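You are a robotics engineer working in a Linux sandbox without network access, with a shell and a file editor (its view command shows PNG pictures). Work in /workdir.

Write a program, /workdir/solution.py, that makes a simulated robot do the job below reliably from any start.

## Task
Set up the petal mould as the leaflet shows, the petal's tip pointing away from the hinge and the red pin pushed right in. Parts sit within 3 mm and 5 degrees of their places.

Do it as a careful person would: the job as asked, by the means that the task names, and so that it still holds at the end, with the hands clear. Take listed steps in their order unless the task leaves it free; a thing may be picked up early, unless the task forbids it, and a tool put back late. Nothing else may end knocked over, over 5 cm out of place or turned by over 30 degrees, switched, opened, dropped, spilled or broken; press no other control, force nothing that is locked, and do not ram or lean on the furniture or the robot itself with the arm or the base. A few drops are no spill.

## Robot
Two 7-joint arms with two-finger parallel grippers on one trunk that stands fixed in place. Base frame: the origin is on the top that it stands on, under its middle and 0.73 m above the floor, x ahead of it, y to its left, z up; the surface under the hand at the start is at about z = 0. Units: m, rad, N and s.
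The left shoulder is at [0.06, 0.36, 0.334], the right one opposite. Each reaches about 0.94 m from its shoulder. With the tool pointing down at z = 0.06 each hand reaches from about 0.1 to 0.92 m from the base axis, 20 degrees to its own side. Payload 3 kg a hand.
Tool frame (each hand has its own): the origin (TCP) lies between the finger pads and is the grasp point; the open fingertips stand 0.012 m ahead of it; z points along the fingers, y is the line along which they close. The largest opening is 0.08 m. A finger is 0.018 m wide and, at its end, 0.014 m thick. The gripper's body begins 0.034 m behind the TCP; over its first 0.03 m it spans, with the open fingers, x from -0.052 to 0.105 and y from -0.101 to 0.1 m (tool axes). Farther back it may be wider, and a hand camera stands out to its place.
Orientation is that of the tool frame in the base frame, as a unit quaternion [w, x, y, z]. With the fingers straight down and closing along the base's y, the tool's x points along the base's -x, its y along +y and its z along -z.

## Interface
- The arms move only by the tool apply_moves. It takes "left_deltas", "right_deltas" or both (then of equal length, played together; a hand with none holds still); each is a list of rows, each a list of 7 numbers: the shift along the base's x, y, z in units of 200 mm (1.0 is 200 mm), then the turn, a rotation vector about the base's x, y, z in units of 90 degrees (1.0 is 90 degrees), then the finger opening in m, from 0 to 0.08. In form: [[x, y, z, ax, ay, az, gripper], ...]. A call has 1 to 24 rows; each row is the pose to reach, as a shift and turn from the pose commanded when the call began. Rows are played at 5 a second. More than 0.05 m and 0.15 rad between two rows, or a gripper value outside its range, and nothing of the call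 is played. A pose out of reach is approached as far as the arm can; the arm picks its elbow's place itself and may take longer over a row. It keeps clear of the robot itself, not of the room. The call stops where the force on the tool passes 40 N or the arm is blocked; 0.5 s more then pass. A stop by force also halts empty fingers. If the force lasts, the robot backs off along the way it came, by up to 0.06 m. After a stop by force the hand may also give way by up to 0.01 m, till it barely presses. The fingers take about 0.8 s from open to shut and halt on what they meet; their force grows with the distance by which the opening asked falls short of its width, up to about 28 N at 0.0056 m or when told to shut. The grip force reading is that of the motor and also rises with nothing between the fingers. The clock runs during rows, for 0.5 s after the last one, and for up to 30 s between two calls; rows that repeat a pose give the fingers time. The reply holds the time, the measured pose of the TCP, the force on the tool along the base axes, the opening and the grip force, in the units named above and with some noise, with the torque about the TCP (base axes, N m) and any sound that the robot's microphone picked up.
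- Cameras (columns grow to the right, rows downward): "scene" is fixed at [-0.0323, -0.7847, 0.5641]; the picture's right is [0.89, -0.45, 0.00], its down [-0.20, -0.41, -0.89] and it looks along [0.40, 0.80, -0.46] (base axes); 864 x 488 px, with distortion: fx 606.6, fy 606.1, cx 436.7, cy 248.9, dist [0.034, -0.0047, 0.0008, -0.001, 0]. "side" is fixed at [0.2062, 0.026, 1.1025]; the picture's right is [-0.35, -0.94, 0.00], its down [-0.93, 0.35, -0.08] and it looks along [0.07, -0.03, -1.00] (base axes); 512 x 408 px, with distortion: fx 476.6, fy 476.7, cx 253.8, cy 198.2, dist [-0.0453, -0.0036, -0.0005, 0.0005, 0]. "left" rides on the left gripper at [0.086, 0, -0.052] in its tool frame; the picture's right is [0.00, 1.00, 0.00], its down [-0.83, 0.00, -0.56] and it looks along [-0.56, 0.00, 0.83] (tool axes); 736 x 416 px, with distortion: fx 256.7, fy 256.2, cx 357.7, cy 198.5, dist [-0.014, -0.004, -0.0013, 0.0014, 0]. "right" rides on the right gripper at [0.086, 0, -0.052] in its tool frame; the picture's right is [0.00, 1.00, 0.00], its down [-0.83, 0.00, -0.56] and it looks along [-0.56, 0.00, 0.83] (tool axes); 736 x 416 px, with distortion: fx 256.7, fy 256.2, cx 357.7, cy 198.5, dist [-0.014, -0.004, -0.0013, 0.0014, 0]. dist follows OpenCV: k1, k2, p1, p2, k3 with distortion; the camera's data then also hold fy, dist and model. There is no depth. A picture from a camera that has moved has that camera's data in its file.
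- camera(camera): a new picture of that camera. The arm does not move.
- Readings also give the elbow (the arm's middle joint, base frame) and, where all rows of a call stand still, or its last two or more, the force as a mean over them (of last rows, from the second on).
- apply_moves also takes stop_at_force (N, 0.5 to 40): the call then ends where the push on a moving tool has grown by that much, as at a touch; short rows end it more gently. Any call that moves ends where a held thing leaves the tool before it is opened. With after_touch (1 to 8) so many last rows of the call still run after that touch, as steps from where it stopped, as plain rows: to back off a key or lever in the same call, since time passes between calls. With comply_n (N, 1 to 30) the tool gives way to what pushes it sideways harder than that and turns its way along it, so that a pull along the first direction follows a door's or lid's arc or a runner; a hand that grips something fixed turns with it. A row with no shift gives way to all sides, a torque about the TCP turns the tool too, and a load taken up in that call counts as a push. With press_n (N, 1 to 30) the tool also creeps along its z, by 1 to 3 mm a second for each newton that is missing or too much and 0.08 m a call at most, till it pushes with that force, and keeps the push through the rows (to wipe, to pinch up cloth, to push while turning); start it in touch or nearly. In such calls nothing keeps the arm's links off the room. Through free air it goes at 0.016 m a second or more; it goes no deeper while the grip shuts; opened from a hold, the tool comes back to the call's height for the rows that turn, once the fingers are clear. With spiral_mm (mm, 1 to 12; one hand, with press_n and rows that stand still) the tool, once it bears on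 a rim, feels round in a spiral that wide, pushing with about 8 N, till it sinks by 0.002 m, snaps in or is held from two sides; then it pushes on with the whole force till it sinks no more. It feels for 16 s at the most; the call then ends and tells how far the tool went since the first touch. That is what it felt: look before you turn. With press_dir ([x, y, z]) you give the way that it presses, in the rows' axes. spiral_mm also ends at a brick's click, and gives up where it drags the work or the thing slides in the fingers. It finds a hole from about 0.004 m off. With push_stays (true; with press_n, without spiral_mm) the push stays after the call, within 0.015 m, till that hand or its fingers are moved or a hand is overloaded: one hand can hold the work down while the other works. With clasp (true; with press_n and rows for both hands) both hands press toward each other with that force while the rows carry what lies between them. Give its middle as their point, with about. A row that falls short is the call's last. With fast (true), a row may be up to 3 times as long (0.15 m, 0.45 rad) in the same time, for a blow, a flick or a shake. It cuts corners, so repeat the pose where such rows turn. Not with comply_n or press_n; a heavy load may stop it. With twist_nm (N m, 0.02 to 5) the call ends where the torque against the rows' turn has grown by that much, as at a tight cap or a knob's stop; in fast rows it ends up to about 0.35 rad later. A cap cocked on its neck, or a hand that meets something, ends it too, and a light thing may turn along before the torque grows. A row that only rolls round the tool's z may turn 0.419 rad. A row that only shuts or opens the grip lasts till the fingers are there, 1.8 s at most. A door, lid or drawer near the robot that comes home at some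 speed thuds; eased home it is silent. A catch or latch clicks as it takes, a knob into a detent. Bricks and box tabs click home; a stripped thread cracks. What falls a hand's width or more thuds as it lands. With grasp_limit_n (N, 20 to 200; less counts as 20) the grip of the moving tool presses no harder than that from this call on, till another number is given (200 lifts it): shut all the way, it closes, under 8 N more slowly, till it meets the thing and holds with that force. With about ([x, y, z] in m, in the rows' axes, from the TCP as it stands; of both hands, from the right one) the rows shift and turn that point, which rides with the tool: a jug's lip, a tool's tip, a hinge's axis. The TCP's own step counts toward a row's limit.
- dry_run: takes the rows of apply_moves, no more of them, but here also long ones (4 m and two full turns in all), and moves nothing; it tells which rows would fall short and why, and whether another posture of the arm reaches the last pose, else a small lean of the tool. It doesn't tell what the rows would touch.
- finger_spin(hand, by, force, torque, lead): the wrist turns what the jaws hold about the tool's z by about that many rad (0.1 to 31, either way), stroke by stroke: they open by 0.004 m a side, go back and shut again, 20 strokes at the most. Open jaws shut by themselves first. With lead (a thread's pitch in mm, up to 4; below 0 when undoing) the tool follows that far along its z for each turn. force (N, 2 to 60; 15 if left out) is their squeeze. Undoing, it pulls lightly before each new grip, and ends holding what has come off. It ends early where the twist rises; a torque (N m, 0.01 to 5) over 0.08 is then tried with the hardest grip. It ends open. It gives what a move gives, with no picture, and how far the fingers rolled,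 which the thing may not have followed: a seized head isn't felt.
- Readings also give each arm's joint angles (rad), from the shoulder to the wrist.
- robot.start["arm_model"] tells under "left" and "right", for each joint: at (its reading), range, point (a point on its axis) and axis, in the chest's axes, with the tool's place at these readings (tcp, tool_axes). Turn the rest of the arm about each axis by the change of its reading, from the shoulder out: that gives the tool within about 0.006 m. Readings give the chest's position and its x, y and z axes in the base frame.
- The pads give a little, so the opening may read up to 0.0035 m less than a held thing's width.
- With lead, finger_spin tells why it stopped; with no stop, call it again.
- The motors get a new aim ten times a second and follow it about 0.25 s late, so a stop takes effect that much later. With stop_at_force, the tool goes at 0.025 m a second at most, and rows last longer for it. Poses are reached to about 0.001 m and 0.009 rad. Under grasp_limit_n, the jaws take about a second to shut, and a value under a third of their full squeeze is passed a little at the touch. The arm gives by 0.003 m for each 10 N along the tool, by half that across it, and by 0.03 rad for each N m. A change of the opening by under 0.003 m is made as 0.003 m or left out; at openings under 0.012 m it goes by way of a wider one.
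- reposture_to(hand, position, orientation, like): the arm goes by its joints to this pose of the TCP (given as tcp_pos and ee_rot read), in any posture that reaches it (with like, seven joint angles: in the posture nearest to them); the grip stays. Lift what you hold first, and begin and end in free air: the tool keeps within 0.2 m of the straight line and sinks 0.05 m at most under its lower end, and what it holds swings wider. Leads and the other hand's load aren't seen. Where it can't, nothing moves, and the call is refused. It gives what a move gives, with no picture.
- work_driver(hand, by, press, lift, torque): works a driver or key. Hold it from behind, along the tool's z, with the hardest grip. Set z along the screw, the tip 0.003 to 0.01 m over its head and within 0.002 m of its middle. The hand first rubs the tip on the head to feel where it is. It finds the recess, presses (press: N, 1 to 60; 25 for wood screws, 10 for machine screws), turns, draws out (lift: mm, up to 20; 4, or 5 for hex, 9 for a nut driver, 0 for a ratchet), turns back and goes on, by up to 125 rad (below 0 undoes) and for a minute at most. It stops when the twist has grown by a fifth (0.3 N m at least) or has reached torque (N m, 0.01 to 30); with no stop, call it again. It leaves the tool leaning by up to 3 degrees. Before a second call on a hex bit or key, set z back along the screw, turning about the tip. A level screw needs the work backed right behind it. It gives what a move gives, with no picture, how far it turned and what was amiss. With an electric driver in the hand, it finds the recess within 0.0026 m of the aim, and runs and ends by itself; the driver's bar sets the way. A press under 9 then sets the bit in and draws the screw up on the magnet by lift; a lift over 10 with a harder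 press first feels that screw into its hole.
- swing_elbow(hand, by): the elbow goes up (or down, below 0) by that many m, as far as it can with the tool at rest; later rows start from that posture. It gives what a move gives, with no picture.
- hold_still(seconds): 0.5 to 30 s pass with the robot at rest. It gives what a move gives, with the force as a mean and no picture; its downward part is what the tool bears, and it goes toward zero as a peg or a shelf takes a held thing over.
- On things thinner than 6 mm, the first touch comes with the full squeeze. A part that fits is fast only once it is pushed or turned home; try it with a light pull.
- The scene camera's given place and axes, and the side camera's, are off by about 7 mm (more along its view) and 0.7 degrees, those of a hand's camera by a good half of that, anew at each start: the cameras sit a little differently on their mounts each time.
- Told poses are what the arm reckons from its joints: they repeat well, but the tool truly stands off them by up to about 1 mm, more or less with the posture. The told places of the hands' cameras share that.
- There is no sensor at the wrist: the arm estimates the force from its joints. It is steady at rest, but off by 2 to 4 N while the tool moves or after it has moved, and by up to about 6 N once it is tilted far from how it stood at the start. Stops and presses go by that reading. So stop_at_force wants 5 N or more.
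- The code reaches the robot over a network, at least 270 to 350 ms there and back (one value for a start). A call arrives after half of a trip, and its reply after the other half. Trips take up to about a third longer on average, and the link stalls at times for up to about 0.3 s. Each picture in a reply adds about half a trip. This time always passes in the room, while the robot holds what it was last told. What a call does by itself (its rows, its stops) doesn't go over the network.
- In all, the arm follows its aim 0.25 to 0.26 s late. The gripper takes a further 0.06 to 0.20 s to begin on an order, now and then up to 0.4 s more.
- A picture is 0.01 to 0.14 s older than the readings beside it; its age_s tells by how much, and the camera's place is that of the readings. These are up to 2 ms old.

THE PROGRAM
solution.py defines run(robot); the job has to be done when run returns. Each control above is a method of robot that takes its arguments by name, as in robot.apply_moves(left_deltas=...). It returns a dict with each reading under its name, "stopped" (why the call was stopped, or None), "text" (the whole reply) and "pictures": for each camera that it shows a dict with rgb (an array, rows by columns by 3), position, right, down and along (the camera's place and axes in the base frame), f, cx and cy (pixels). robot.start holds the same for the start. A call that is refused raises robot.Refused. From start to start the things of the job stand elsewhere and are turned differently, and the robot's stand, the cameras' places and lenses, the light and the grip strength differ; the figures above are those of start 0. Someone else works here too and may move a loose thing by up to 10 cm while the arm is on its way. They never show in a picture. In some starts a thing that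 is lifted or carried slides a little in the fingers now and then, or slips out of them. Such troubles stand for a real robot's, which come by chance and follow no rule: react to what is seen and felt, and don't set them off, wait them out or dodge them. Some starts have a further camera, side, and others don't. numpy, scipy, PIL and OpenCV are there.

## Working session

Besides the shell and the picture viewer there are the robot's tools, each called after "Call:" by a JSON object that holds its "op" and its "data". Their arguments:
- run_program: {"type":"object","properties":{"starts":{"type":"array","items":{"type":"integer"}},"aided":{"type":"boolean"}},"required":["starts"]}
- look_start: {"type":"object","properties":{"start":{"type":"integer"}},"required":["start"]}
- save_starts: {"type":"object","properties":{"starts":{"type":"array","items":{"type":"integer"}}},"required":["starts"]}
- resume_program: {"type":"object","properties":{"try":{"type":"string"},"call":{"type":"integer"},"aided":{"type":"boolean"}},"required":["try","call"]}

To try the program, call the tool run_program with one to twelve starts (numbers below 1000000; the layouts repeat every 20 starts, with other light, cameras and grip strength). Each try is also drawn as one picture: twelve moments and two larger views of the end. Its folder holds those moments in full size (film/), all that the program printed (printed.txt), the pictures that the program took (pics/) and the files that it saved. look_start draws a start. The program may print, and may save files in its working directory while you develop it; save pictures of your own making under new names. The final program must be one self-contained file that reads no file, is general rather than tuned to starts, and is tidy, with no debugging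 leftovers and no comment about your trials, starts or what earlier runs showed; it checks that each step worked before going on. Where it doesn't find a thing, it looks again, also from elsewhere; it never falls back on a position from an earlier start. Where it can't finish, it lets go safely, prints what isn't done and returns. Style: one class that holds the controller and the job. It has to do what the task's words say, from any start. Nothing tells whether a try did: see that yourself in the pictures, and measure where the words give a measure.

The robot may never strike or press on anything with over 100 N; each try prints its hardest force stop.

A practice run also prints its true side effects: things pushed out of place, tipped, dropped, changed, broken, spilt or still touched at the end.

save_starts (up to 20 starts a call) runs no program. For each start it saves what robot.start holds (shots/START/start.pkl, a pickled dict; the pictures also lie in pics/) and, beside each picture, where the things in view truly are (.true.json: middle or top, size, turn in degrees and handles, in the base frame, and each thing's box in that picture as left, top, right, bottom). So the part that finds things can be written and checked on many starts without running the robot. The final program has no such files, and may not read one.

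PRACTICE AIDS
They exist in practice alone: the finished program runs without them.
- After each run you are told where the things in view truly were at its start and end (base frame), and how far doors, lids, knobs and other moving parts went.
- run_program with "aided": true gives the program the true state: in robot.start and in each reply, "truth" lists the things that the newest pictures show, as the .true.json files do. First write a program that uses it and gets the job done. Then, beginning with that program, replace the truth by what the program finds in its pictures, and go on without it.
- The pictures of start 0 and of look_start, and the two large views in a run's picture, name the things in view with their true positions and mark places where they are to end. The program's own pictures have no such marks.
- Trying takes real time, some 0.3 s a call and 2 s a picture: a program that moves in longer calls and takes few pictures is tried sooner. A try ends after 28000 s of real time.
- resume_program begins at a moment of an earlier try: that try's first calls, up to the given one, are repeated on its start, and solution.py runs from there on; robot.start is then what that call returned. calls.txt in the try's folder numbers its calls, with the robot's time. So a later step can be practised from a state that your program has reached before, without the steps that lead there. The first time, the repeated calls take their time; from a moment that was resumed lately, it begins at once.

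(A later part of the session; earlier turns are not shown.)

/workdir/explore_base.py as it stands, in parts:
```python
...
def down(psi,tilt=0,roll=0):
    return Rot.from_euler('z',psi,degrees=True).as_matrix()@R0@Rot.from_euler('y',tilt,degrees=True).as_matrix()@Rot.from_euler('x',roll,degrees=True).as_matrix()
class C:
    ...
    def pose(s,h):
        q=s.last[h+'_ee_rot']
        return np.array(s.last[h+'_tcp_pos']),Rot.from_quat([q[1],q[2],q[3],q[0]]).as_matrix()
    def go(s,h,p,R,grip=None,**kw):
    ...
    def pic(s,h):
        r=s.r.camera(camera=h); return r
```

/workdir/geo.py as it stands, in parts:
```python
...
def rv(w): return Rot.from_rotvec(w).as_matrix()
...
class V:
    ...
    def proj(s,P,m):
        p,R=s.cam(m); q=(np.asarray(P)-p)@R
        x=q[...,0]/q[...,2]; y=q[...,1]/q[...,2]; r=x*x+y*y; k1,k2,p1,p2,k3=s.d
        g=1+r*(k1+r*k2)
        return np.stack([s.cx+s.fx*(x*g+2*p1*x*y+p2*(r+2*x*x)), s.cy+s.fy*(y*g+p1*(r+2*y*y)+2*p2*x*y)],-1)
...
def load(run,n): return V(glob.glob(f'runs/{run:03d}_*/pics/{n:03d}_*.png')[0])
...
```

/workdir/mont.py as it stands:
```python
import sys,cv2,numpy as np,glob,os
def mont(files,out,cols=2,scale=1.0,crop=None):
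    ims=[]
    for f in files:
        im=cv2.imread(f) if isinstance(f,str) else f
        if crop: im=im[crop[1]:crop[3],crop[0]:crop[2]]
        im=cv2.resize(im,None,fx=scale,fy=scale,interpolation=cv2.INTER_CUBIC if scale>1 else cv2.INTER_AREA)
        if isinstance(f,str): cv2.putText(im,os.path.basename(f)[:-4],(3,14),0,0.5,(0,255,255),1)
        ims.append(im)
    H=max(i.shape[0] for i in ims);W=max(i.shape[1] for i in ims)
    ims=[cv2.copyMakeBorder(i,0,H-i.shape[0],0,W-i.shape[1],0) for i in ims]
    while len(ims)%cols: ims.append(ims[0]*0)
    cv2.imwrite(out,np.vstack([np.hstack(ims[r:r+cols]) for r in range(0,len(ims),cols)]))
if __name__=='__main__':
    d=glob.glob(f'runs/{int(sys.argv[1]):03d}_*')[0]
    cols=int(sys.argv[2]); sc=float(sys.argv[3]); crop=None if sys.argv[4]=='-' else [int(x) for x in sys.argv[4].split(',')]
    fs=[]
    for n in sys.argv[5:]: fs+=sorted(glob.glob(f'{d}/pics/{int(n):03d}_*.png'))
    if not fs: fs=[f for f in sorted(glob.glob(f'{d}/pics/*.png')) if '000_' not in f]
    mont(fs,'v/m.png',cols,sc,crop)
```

View /workdir/v/m.png

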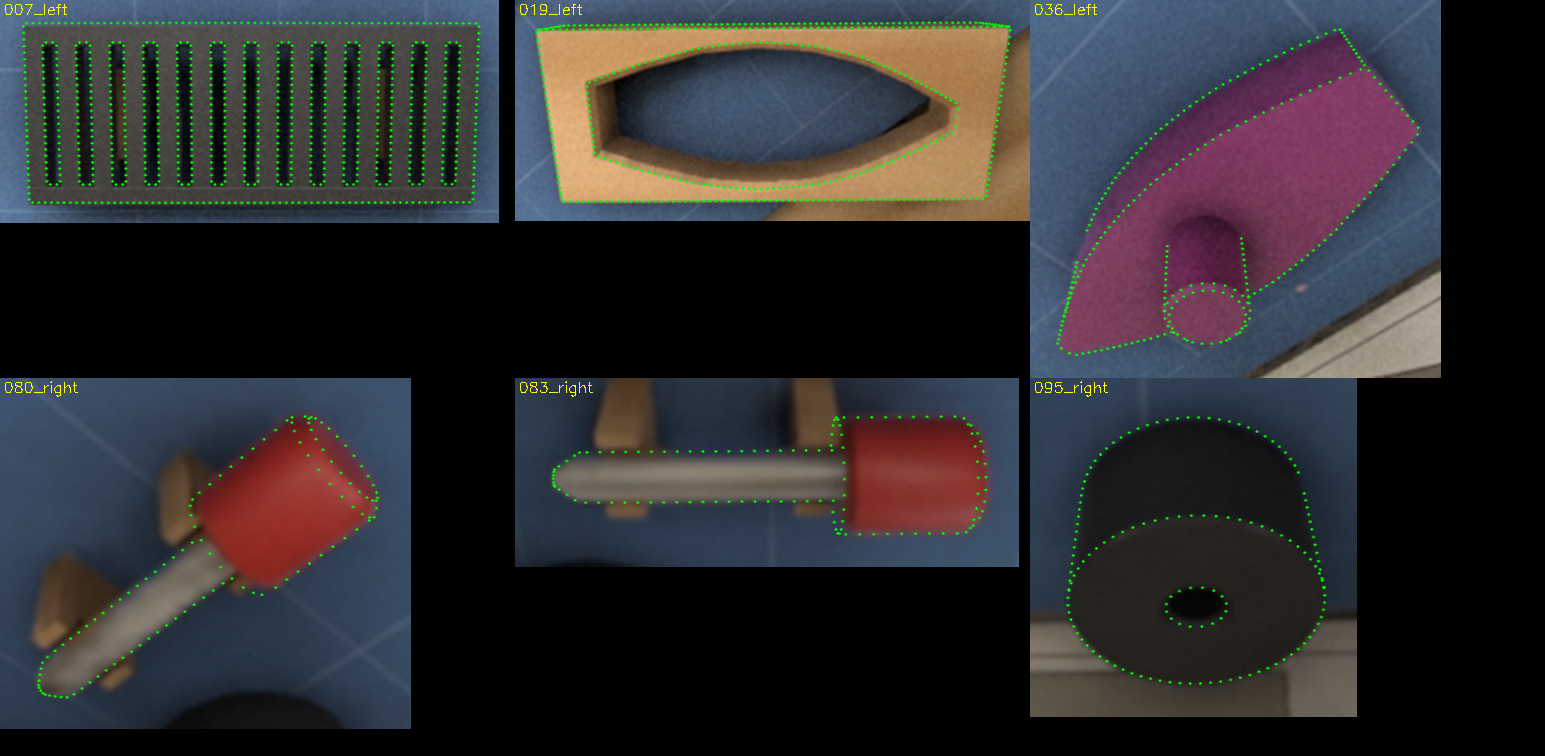

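```bash
cd /workdir
cat explore_base.py > solution.py; cat >> solution.py <<'EOF'
import re
def turn(c,h,p,a,b,tilt=0):
    p0=c.pose(h)[0]; n=int(np.ceil(abs(b-a)/100))
    for k in range(1,n+1): c.go(h,p0+(np.array(p)-p0)*k/n,down(a+(b-a)*k/n,tilt))
    print('   elbow',c.last[h+'_elbow'])
def run(robot):
    c=C(robot)
    c.go('left',[0.38,0.33,0.28],down(0,0)); c.go('right',[0.38,-0.27,0.28],down(0,0))
    c.go('left',[0.38,0.33,0.28],down(0,15)); c.go('right',[0.38,-0.27,0.28],down(0,15))
    c.pic('left'); c.pic('right')
    y=0.035
    c.go('right',[0.29,y,0.17],down(0,10)); c.pic('right')
    turn(c,'right',[0.275,y+0.02,0.16],0,90); c.pic('right')
    turn(c,'right',[0.26,y,0.16],90,180); c.pic('right')
    turn(c,'right',[0.275,y,0.16],180,270); c.pic('right')
    turn(c,'right',[0.38,-0.27,0.28],270,0,0); 
    c.go('left',[0.29,y,0.17],down(0,10)); c.pic('left')
    turn(c,'left',[0.275,y,0.16],0,-90); c.pic('left')
    turn(c,'left',[0.26,y,0.16],-90,-180); c.pic('left')
    turn(c,'left',[0.275,y,0.16],-180,-270); c.pic('left')
    turn(c,'left',[0.38,0.33,0.28],-270,0,0); 
EOF
```

```text
(no output)
```

Call:
{"op": "run_program", "data": {"starts": [0,9,16]}}

```text
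start 0: the program ran to its end; ended at 61 s after 28 calls; force stops 0; side effects: none; picture: runs/005_start0/film.png
truly, at the start (base frame, m): drain grid middle [0.365, 0.32, 0.023], turned -90.0 degrees; wire sieve plate middle [0.365, -0.26, 0.022], turned -90.0 degrees; petal deckle middle [0.527, 0.335, 0.018], turned 148.0 degrees; petal plunger middle [0.424, 0.034, 0.033], turned 84.0 degrees; press lever middle [0.433, -0.343, 0.03], turned -84.0 degrees; hinge pin middle [0.452, -0.07, 0.027], turned -90.0 degrees; iron weight middle [0.387, -0.123, 0.022], turned 161.0 degrees; petal mould leaflet middle [0.625, 0.03, 0.133], turned -90.0 degrees; blue craft board middle [0.35, 0.03, 0.014], turned -90.0 degrees
truly, at the end (base frame, m): drain grid middle [0.365, 0.32, 0.023], turned -90.0 degrees; wire sieve plate middle [0.365, -0.26, 0.022], turned -90.0 degrees; petal deckle middle [0.527, 0.335, 0.018], turned 148.0 degrees; petal plunger middle [0.424, 0.034, 0.033], turned 84.0 degrees; press lever middle [0.433, -0.343, 0.03], turned -84.0 degrees; hinge pin middle [0.452, -0.07, 0.027], turned -90.0 degrees; iron weight middle [0.387, -0.123, 0.022], turned 161.0 degrees; mould base middle [0.275, 0.035, 0.063], turned -90.0 degrees; blue craft board middle [0.35, 0.03, 0.014], turned -90.0 degrees; petal mould leaflet middle [0.625, 0.03, 0.133], turned -90.0 degrees
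left go [0.38 0.33 0.28] err [-0.1  0.1  0.9] [-0.003  0.003 -0.004] None 6.3 [] [0.052, -0.483, 0.028, 2.653, 0.035, 1.234, 0.056] 1.7
right go [ 0.38 -0.27  0.28] err [0.6 0.3 0.6] [-0.002  0.001  0.002] None 7.7 [] [0.255, -0.447, -0.012, 2.627, 0.059, 1.218, 0.215] 2.5
right go [0.29  0.035 0.17 ] err [-0.8 -0.2 -0.1] [-0.     0.002 -0.004] None 11.8 [] [0.572, 0.049, 0.436, 2.47, 0.192, 0.731, 0.86] 3.7
right go [0.275 0.055 0.16 ] err [ 0.6 -0.4 -0.4] [0.003 0.003 0.003] None 15.9 [] [0.565, 0.07, 0.518, 2.506, -0.058, 0.574, -0.443] 4.2
   elbow [0.1169, -0.2749, 0.6441]
right go [0.26  0.035 0.16 ] err [0.  0.1 0.4] [0.002 0.002 0.002] None 20.0 [] [0.524, -0.002, 0.579, 2.588, 0.005, 0.555, -2.046] 4.1
   elbow [0.097, -0.2869, 0.65]
right go [0.275 0.035 0.16 ] err [ 0.   0.2 -0.3] [ 0.001  0.001 -0.003] None 24.0 [] [0.496, 0.021, 0.574, 2.564, -0.021, 0.559, -3.623] 4.1
   elbow [0.1058, -0.284, 0.648]
right go [ 0.31   -0.0665  0.1998] err [ 0.3 -0.3  0.4] [0.    0.002 0.   ] None 28.1 [] [0.367, -0.298, 0.532, 2.74, 0.244, 0.675, -2.454] 3.8
right go [ 0.345  -0.1683  0.2399] err [-0.3  0.1  0.5] [-0.006  0.003 -0.003] None 31.5 [] [0.054, -0.583, 0.581, 2.812, 0.4, 0.88, -1.278] 3.5
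right go [ 0.38 -0.27  0.28] err [-0.3  0.  -0.8] [ 0.006 -0.002  0.006] None 35.0 [] [-0.389, -0.773, 0.665, 2.78, 0.518, 1.073, -0.15] 3.4
   elbow [-0.0819, -0.2469, 0.6051]
left go [0.29  0.035 0.17 ] err [-0.3 -0.7 -0.3] [ 0.002 -0.     0.002] None 37.9 [] [0.4, -0.113, 0.531, 2.642, 0.297, 0.728, 0.691] 3.1
left go [0.275 0.035 0.16 ] err [ 0.4  0.6 -0.3] [-0.001 -0.001 -0.003] None 41.9 [] [0.55, -0.154, 0.463, 2.758, 0.134, 0.524, -0.682] 2.8
   elbow [0.062, 0.3159, 0.658]
left go [0.26  0.035 0.16 ] err [0.1 0.3 0.1] [ 0.004 -0.004 -0.   ] None 45.9 [] [0.747, -0.168, 0.291, 2.782, 0.086, 0.524, -2.182] 3.6
   elbow [0.062, 0.3259, 0.659]
left go [0.275 0.035 0.16 ] err [ 0.  -0.8  0.2] [ 0.006  0.003 -0.003] None 50.2 [] [1.358, -0.145, -0.389, 2.749, -0.113, 0.536, -3.644] 3.0
   elbow [0.097, 0.338, 0.6579]
left go [0.31   0.1328 0.2001] err [-0.5  0.5 -0.1] [ 0.    -0.002  0.006] None 54.2 [] [0.93, -0.433, -0.223, 2.89, -0.15, 0.677, -2.292] 2.7
left go [0.345  0.2314 0.2401] err [0.6 0.1 0. ] [-0.004  0.001  0.003] None 57.7 [] [0.471, -0.625, -0.058, 2.916, -0.04, 0.85, -1.119] 3.1
left go [0.38 0.33 0.28] err [-0.8 -0.6  0.3] [ 0.002  0.008 -0.006] None 61.2 [] [0.0, -0.67, 0.099, 2.827, 0.073, 0.99, 0.033] 3.3
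   elbow [-0.0719, 0.352, 0.6329]

start 9: the program ran to its end; ended at 60 s after 28 calls; force stops 0; side effects: none; picture: runs/005_start9/film.png
truly, at the start (base frame, m): drain grid middle [0.365, 0.32, 0.023], turned -90.0 degrees; wire sieve plate middle [0.365, -0.26, 0.022], turned -90.0 degrees; petal deckle middle [0.512, 0.379, 0.019], turned -45.0 degrees; petal plunger middle [0.408, 0.166, 0.033], turned 69.0 degrees; press lever middle [0.528, -0.308, 0.029], turned 2.0 degrees; hinge pin middle [0.452, -0.07, 0.027], turned -90.0 degrees; iron weight middle [0.402, -0.146, 0.022], turned 74.0 degrees; petal mould leaflet middle [0.625, 0.03, 0.133], turned -90.0 degrees; blue craft board middle [0.35, 0.03, 0.014], turned -90.0 degrees
truly, at the end (base frame, m): drain grid middle [0.365, 0.32, 0.023], turned -90.0 degrees; wire sieve plate middle [0.365, -0.26, 0.022], turned -90.0 degrees; petal deckle middle [0.512, 0.379, 0.019], turned -45.0 degrees; petal plunger middle [0.408, 0.166, 0.033], turned 69.0 degrees; press lever middle [0.528, -0.308, 0.029], turned 2.0 degrees; hinge pin middle [0.452, -0.07, 0.027], turned -90.0 degrees; iron weight middle [0.402, -0.146, 0.022], turned 74.0 degrees; mould base middle [0.275, 0.035, 0.063], turned -90.0 degrees; blue craft board middle [0.35, 0.03, 0.014], turned -90.0 degrees; petal mould leaflet middle [0.625, 0.03, 0.133], turned -90.0 degrees
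] err [-0.3  0.2 -0.2] [-0.002 -0.005  0.   ] None 5.7 [] [0.045, -0.487, 0.035, 2.66, 0.038, 1.225, 0.056] 1.4
right go [ 0.38 -0.27  0.28] err [ 0.1 -0.1  0. ] [ 0.004 -0.001 -0.001] None 7.1 [] [0.216, -0.45, 0.023, 2.632, 0.079, 1.213, 0.199] 2.4
right go [0.29  0.035 0.17 ] err [-0.9  0.7 -0.1] [-0.006  0.006  0.003] None 11.0 [] [0.529, 0.056, 0.478, 2.461, 0.183, 0.742, 0.864] 3.3
right go [0.275 0.055 0.16 ] err [ 0.6 -0.2  0.5] [0.003 0.006 0.   ] None 14.9 [] [0.524, 0.07, 0.56, 2.505, -0.058, 0.579, -0.44] 4.1
   elbow [0.1179, -0.2759, 0.6439]
right go [0.26  0.035 0.16 ] err [-0.3  0.  -0.5] [0.006 0.002 0.   ] None 18.9 [] [0.487, -0.002, 0.614, 2.59, 0.007, 0.548, -2.046] 4.2
   elbow [0.0968, -0.2868, 0.6501]
right go [0.275 0.035 0.16 ] err [ 0.2 -0.6  0.7] [ 0.003 -0.006  0.   ] None 23.0 [] [0.464, 0.016, 0.606, 2.569, -0.023, 0.553, -3.625] 3.9
   elbow [0.104, -0.2851, 0.6488]
right go [ 0.3101 -0.0671  0.2005] err [-0.4  0.5 -0.7] [ 0.002  0.002 -0.004] None 27.1 [] [0.342, -0.304, 0.559, 2.742, 0.262, 0.675, -2.464] 4.1
right go [ 0.3451 -0.1685  0.2402] err [ 0.7 -0.6  0.3] [0.    0.    0.003] None 30.6 [] [0.012, -0.599, 0.623, 2.812, 0.44, 0.885, -1.316] 4.0
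right go [ 0.38 -0.27  0.28] err [-0.3  0.7  0.2] [-0.002  0.004 -0.004] None 34.0 [] [-0.436, -0.796, 0.709, 2.772, 0.548, 1.1, -0.164] 4.2
   elbow [-0.0821, -0.234, 0.5999]
left go [0.29  0.035 0.17 ] err [-0.1  0.1  0. ] [ 0.002  0.008 -0.   ] None 36.9 [] [0.394, -0.115, 0.532, 2.641, 0.302, 0.735, 0.682] 3.2
left go [0.275 0.035 0.16 ] err [ 0.2 -0.3  0.2] [-0.003 -0.    -0.003] None 40.9 [] [0.545, -0.154, 0.468, 2.754, 0.138, 0.525, -0.686] 3.1
   elbow [0.0621, 0.3151, 0.658]
left go [0.26  0.035 0.16 ] err [0.  0.6 0.3] [-0.004 -0.     0.002] None 44.8 [] [0.745, -0.169, 0.293, 2.784, 0.103, 0.52, -2.196] 2.6
   elbow [0.0621, 0.3261, 0.6591]
left go [0.275 0.035 0.16 ] err [ 0.1 -0.8 -0.4] [-0.003 -0.003 -0.   ] None 49.0 [] [1.335, -0.145, -0.368, 2.756, -0.108, 0.518, -3.648] 2.8
   elbow [0.096, 0.3371, 0.658]
left go [0.3101 0.1328 0.1997] err [0.3 0.4 0.3] [-0.002  0.002  0.002] None 53.0 [] [0.918, -0.428, -0.209, 2.889, -0.134, 0.677, -2.311] 3.3
left go [0.345  0.2314 0.2399] err [-0.1  0.4  0.1] [-0.006  0.006  0.001] None 56.4 [] [0.461, -0.625, -0.045, 2.916, -0.026, 0.853, -1.129] 2.8
left go [0.38 0.33 0.28] err [ 0.1 -0.2 -0.6] [ 0.     0.008 -0.002] None 59.8 [] [-0.012, -0.665, 0.11, 2.827, 0.082, 0.986, 0.028] 3.7
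   elbow [-0.0711, 0.3488, 0.6329]

start 16: the program ran to its end; ended at 60 s after 28 calls; force stops 0; side effects: none; picture: runs/005_start16/film.png
truly, at the start (base frame, m): drain grid middle [0.365, 0.42, 0.023], turned -90.0 degrees; wire sieve plate middle [0.365, -0.16, 0.022], turned -90.0 degrees; petal deckle middle [0.472, 0.462, 0.019], turned 73.0 degrees; petal plunger middle [0.389, 0.239, 0.033], turned 69.0 degrees; press lever middle [0.511, -0.173, 0.03], turned 143.0 degrees; hinge pin middle [0.452, 0.03, 0.027], turned -90.0 degrees; iron weight middle [0.364, -0.045, 0.022], turned -83.0 degrees; petal mould leaflet middle [0.625, 0.13, 0.133], turned -90.0 degrees; blue craft board middle [0.35, 0.13, 0.014], turned -90.0 degrees
truly, at the end (base frame, m): drain grid middle [0.365, 0.42, 0.023], turned -90.0 degrees; wire sieve plate middle [0.365, -0.16, 0.022], turned -90.0 degrees; petal deckle middle [0.472, 0.462, 0.019], turned 73.0 degrees; petal plunger middle [0.389, 0.239, 0.033], turned 69.0 degrees; press lever middle [0.511, -0.173, 0.03], turned 143.0 degrees; hinge pin middle [0.452, 0.03, 0.027], turned -90.0 degrees; iron weight middle [0.364, -0.045, 0.022], turned -83.0 degrees; mould base middle [0.275, 0.135, 0.063], turned -90.0 degrees; blue craft board middle [0.35, 0.13, 0.014], turned -90.0 degrees; petal mould leaflet middle [0.625, 0.13, 0.133], turned -90.0 degrees
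3 0.28] err [ 0.3 -0.3 -0.1] [-0.    -0.003 -0.002] None 6.0 [] [-0.113, -0.492, 0.19, 2.656, 0.106, 1.232, -0.007] 1.1
right go [ 0.38 -0.27  0.28] err [ 0.   0.3 -0.4] [-0.004  0.001  0.003] None 7.4 [] [0.37, -0.452, -0.122, 2.63, 0.012, 1.213, 0.26] 2.4
right go [0.29  0.035 0.17 ] err [-0.5 -0.2 -0.7] [ 0.002  0.004 -0.002] None 11.2 [] [0.693, 0.049, 0.314, 2.468, 0.206, 0.731, 0.848] 2.8
right go [0.275 0.055 0.16 ] err [ 1.  -0.3  1. ] [ 0.004 -0.001 -0.003] None 15.1 [] [0.684, 0.063, 0.401, 2.508, -0.044, 0.572, -0.447] 4.5
   elbow [0.114, -0.2751, 0.645]
right go [0.26  0.035 0.16 ] err [-0.2  0.3  0. ] [-0.004 -0.002  0.002] None 19.0 [] [0.641, 0.0, 0.463, 2.585, -0.005, 0.557, -2.037] 4.3
   elbow [0.0969, -0.286, 0.6498]
right go [0.275 0.035 0.16 ] err [ 0.1 -0.2 -0.6] [ 0.003 -0.     0.003] None 22.9 [] [0.606, 0.019, 0.464, 2.566, -0.016, 0.557, -3.632] 3.9
   elbow [0.1049, -0.284, 0.6491]
right go [ 0.3101 -0.0668  0.1996] err [-0.2 -0.4  0.4] [ 0.     0.002 -0.008] None 26.8 [] [0.52, -0.281, 0.367, 2.745, 0.164, 0.667, -2.389] 4.0
right go [ 0.345  -0.1684  0.2398] err [-0.   0.3 -0.3] [-0.    -0.003  0.006] None 30.2 [] [0.187, -0.548, 0.442, 2.826, 0.3, 0.841, -1.21] 4.4
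right go [ 0.38 -0.27  0.28] err [-0.4 -0.2  0.2] [ 0.     0.002 -0.002] None 33.7 [] [-0.265, -0.717, 0.545, 2.786, 0.408, 1.037, -0.052] 3.3
   elbow [-0.0782, -0.2781, 0.619]
left go [0.29  0.035 0.17 ] err [-0.4 -0.4  0.7] [-0.004  0.004 -0.002] None 36.5 [] [0.222, -0.133, 0.71, 2.641, 0.346, 0.738, 0.651] 2.9
left go [0.275 0.035 0.16 ] err [ 0.5  0.3 -0.3] [ 0.001 -0.007  0.007] None 40.5 [] [0.405, -0.166, 0.618, 2.754, 0.18, 0.527, -0.703] 3.0
   elbow [0.0541, 0.3099, 0.657]
left go [0.26  0.035 0.16 ] err [ 0.  -0.7 -0.4] [ 0.004  0.    -0.006] None 44.5 [] [0.63, -0.169, 0.417, 2.775, 0.131, 0.531, -2.217] 2.7
   elbow [0.057, 0.321, 0.658]
left go [0.275 0.035 0.16 ] err [0.  0.9 0.4] [ 0.    -0.003  0.003] None 48.6 [] [1.323, -0.15, -0.358, 2.758, -0.112, 0.525, -3.643] 2.9
   elbow [0.0949, 0.339, 0.6582]
left go [0.31   0.1339 0.2003] err [-0.2 -0.  -0.1] [-0.     0.002  0.004] None 52.5 [] [0.908, -0.431, -0.199, 2.89, -0.131, 0.681, -2.311] 2.7
left go [0.345  0.232  0.2401] err [ 0.2 -0.2 -0.1] [-0.001 -0.001 -0.006] None 55.9 [] [0.452, -0.628, -0.033, 2.918, -0.024, 0.85, -1.134] 2.7
left go [0.38 0.33 0.28] err [0. 0. 0.] [0.002 0.002 0.004] None 59.3 [] [-0.023, -0.672, 0.122, 2.831, 0.087, 0.983, 0.028] 3.3
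   elbow [-0.072, 0.347, 0.6321]
```

```bash
cd /workdir; ls runs/005_start0/pics/*.png | xargs -n1 basename | tr '\n' ' '; python3 - <<'EOF'
import glob
from mont import mont
F=lambda s:[f for f in sorted(glob.glob(f'runs/005_start{s}/pics/*.png')) if '000_' not in f]
mont([F(0)[0],F(0)[1],F(9)[0],F(9)[1],F(16)[0],F(16)[1]],'v/m.png',2)
EOF
```

```text
000_left.png 000_right.png 000_scene.png 000_side.png 006_left.png 007_right.png 010_right.png 012_right.png 015_right.png 017_right.png 024_left.png 027_left.png 029_left.png 032_left.png 
```

View /workdir/v/m.png

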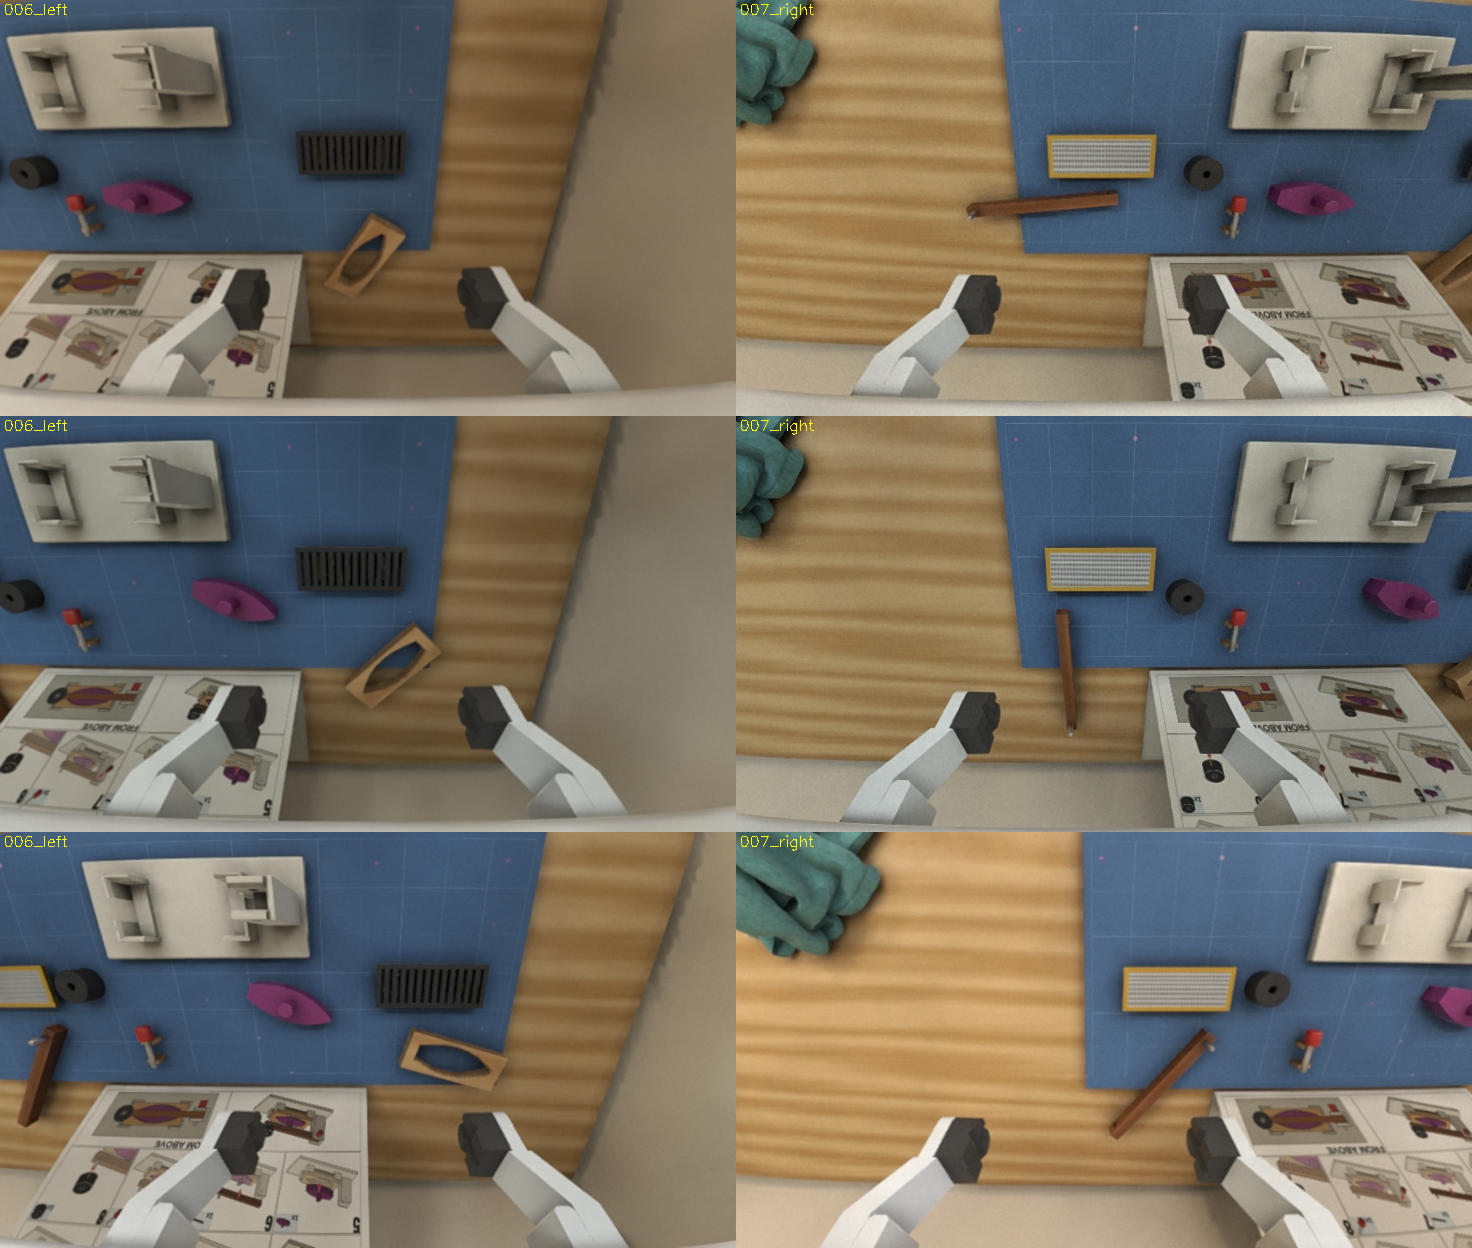

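```bash
cd /workdir; cat > t.py <<'EOF'
import pickle,json,glob,numpy as np,cv2
from geo import *
np.set_printoptions(suppress=True,precision=2,linewidth=200)
o=[]
for i in range(20):
    s=pickle.load(open(f'shots/{i}/start.pkl','rb'))
    for h in('left','right'):
        p=s['pictures'][h]; A=np.array([p['right'],p['down'],p['along']]).T; a=np.radians(34.22)
        C=np.array([[0,1,0],[-np.cos(a),0,-np.sin(a)],[-np.sin(a),0,np.cos(a)]]).T; Rt=A@C.T
        q=s[h+'_ee_rot']; R=Rot.from_quat([q[1],q[2],q[3],q[0]]).as_matrix()
        o.append(np.r_[(p['position']-np.array(s[h+'_tcp_pos']))@Rt,Rot.from_matrix(R.T@Rt).as_rotvec()]*1000)
o=np.array(o); print(o[0::2].mean(0),o[0::2].std(0),o[1::2].mean(0),o[1::2].std(0))
# colours
def things(i):
    d={}
    for f in glob.glob(f'shots/{i}/pics/*.true.json'):
        for t in json.load(open(f))['things']: d[t['name']]=t
    return d
pts={'drain grid':[(0,25,4),(30,-25,4),(-67,0,4),(67,0,4)],'wire sieve plate':[(0,25,3),(30,-25,3),(-67,0,3),(67,0,3)],'mesh':[(0,0,3),(30,0,3),(-40,5,3)],'petal deckle':[(63,15,10),(-63,0,10),(50,-20,10),(-50,20,10)],
'petal plunger':[(-35,0,0),(30,0,0),(0,0,24)],'press lever':[(-60,0,-1),(0,0,-1),(50,0,-1)],'hinge pin':[(0,-23,8)],'iron weight':[(13,0,13),(-13,0,13),(0,13,13)],'mould base':[(0,0,-40),(105,0,-40),(0,40,-40)]}
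S={k:[] for k in list(pts)+['table','board']}
def add(v,T):
    im=cv2.GaussianBlur(v.bgr[...,::-1].astype(np.float32),(0,0),0.8)+4
    R,G,B=im.transpose(2,0,1); m=(B>1.25*R)&(G>R)&(B>G)
    if m.mean()<0.03: return
    ref=np.median(im[m],0); S['board'].append(ref); L=np.log(im/ref); F=np.stack([L[...,0]-L[...,1],L[...,2]-L[...,1],L[...,1]],-1)
    for k,ps in pts.items():
        t=T.get('wire sieve plate' if k=='mesh' else k)
        if t is None: continue
        P=np.array(ps)/1000@rv([0,0,np.radians(t['yaw'])]).T+t['centre']
        if ((P-v.p)@v.R[:,2]).min()<0.05: continue
        uv=v.proj(P,v.m).round().astype(int); uv=uv[(uv[:,0]>3)&(uv[:,0]<im.shape[1]-3)&(uv[:,1]>3)&(uv[:,1]<(260 if v.hand in('left','right') else im.shape[0]-3))]
        if len(uv): S[k].append(np.median(F[uv[:,1],uv[:,0]],0))
for s in(0,9,16):
    for f in sorted(glob.glob(f'runs/005_start{s}/pics/0[0-3]*.png')):
        if '000_' in f: continue
        v=V(f); v.m=np.zeros(6); add(v,things(s))
c=np.load('cal4b.npz')
for f in sorted(glob.glob('runs/004*/pics/*.png')):
    if '000_' in f: continue
    v=V(f); v.m=c[v.hand[0]]; add(v,things(14))
for k in S:
    if S[k]: print(k,len(S[k]),np.percentile(S[k],[8,50,92],axis=0).T.tolist().__class__ and np.percentile(S[k],[8,50,92],axis=0).T.round(2).tolist())
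EOF
python3 t.py
```

```text
[ 86.34   0.18 -51.04  -0.58   0.33  -0.25] [0.77 0.71 0.19 0.97 1.13 1.  ] [ 86.56   0.17 -52.24  -0.48   0.34  -0.19] [0.44 0.46 0.3  1.06 0.84 0.97]
drain grid 25 [[0.02, 0.28, 0.32], [-0.34, -0.3, -0.0], [-0.63, -0.45, 0.1]]
wire sieve plate 23 [[0.23, 0.4, 0.53], [-1.25, -0.55, -0.24], [-0.03, 0.4, 0.53]]
mesh 20 [[0.09, 0.29, 0.31], [-0.31, -0.3, -0.09], [-0.5, 0.44, 0.63]]
petal deckle 20 [[0.03, 0.52, 0.56], [-0.68, -0.66, -0.01], [-0.47, 0.31, 0.48]]
petal plunger 28 [[0.01, 0.93, 1.03], [-0.18, 0.14, 0.25], [-0.55, -0.41, -0.07]]
press lever 20 [[0.0, 0.71, 0.73], [-0.74, -0.68, -0.0], [-0.41, -0.25, 0.11]]
hinge pin 23 [[0.3, 1.14, 1.41], [-0.45, -0.34, -0.02], [-0.62, -0.4, -0.03]]
iron weight 15 [[0.27, 0.32, 0.33], [-0.34, -0.31, -0.29], [-0.73, -0.56, -0.38]]
mould base 9 [[0.05, 0.31, 0.4], [-0.5, -0.35, -0.03], [-0.23, 0.63, 0.8]]
board 67 [[57.32, 67.36, 84.19], [76.91, 88.1, 107.97], [97.88, 113.12, 138.33]]
```

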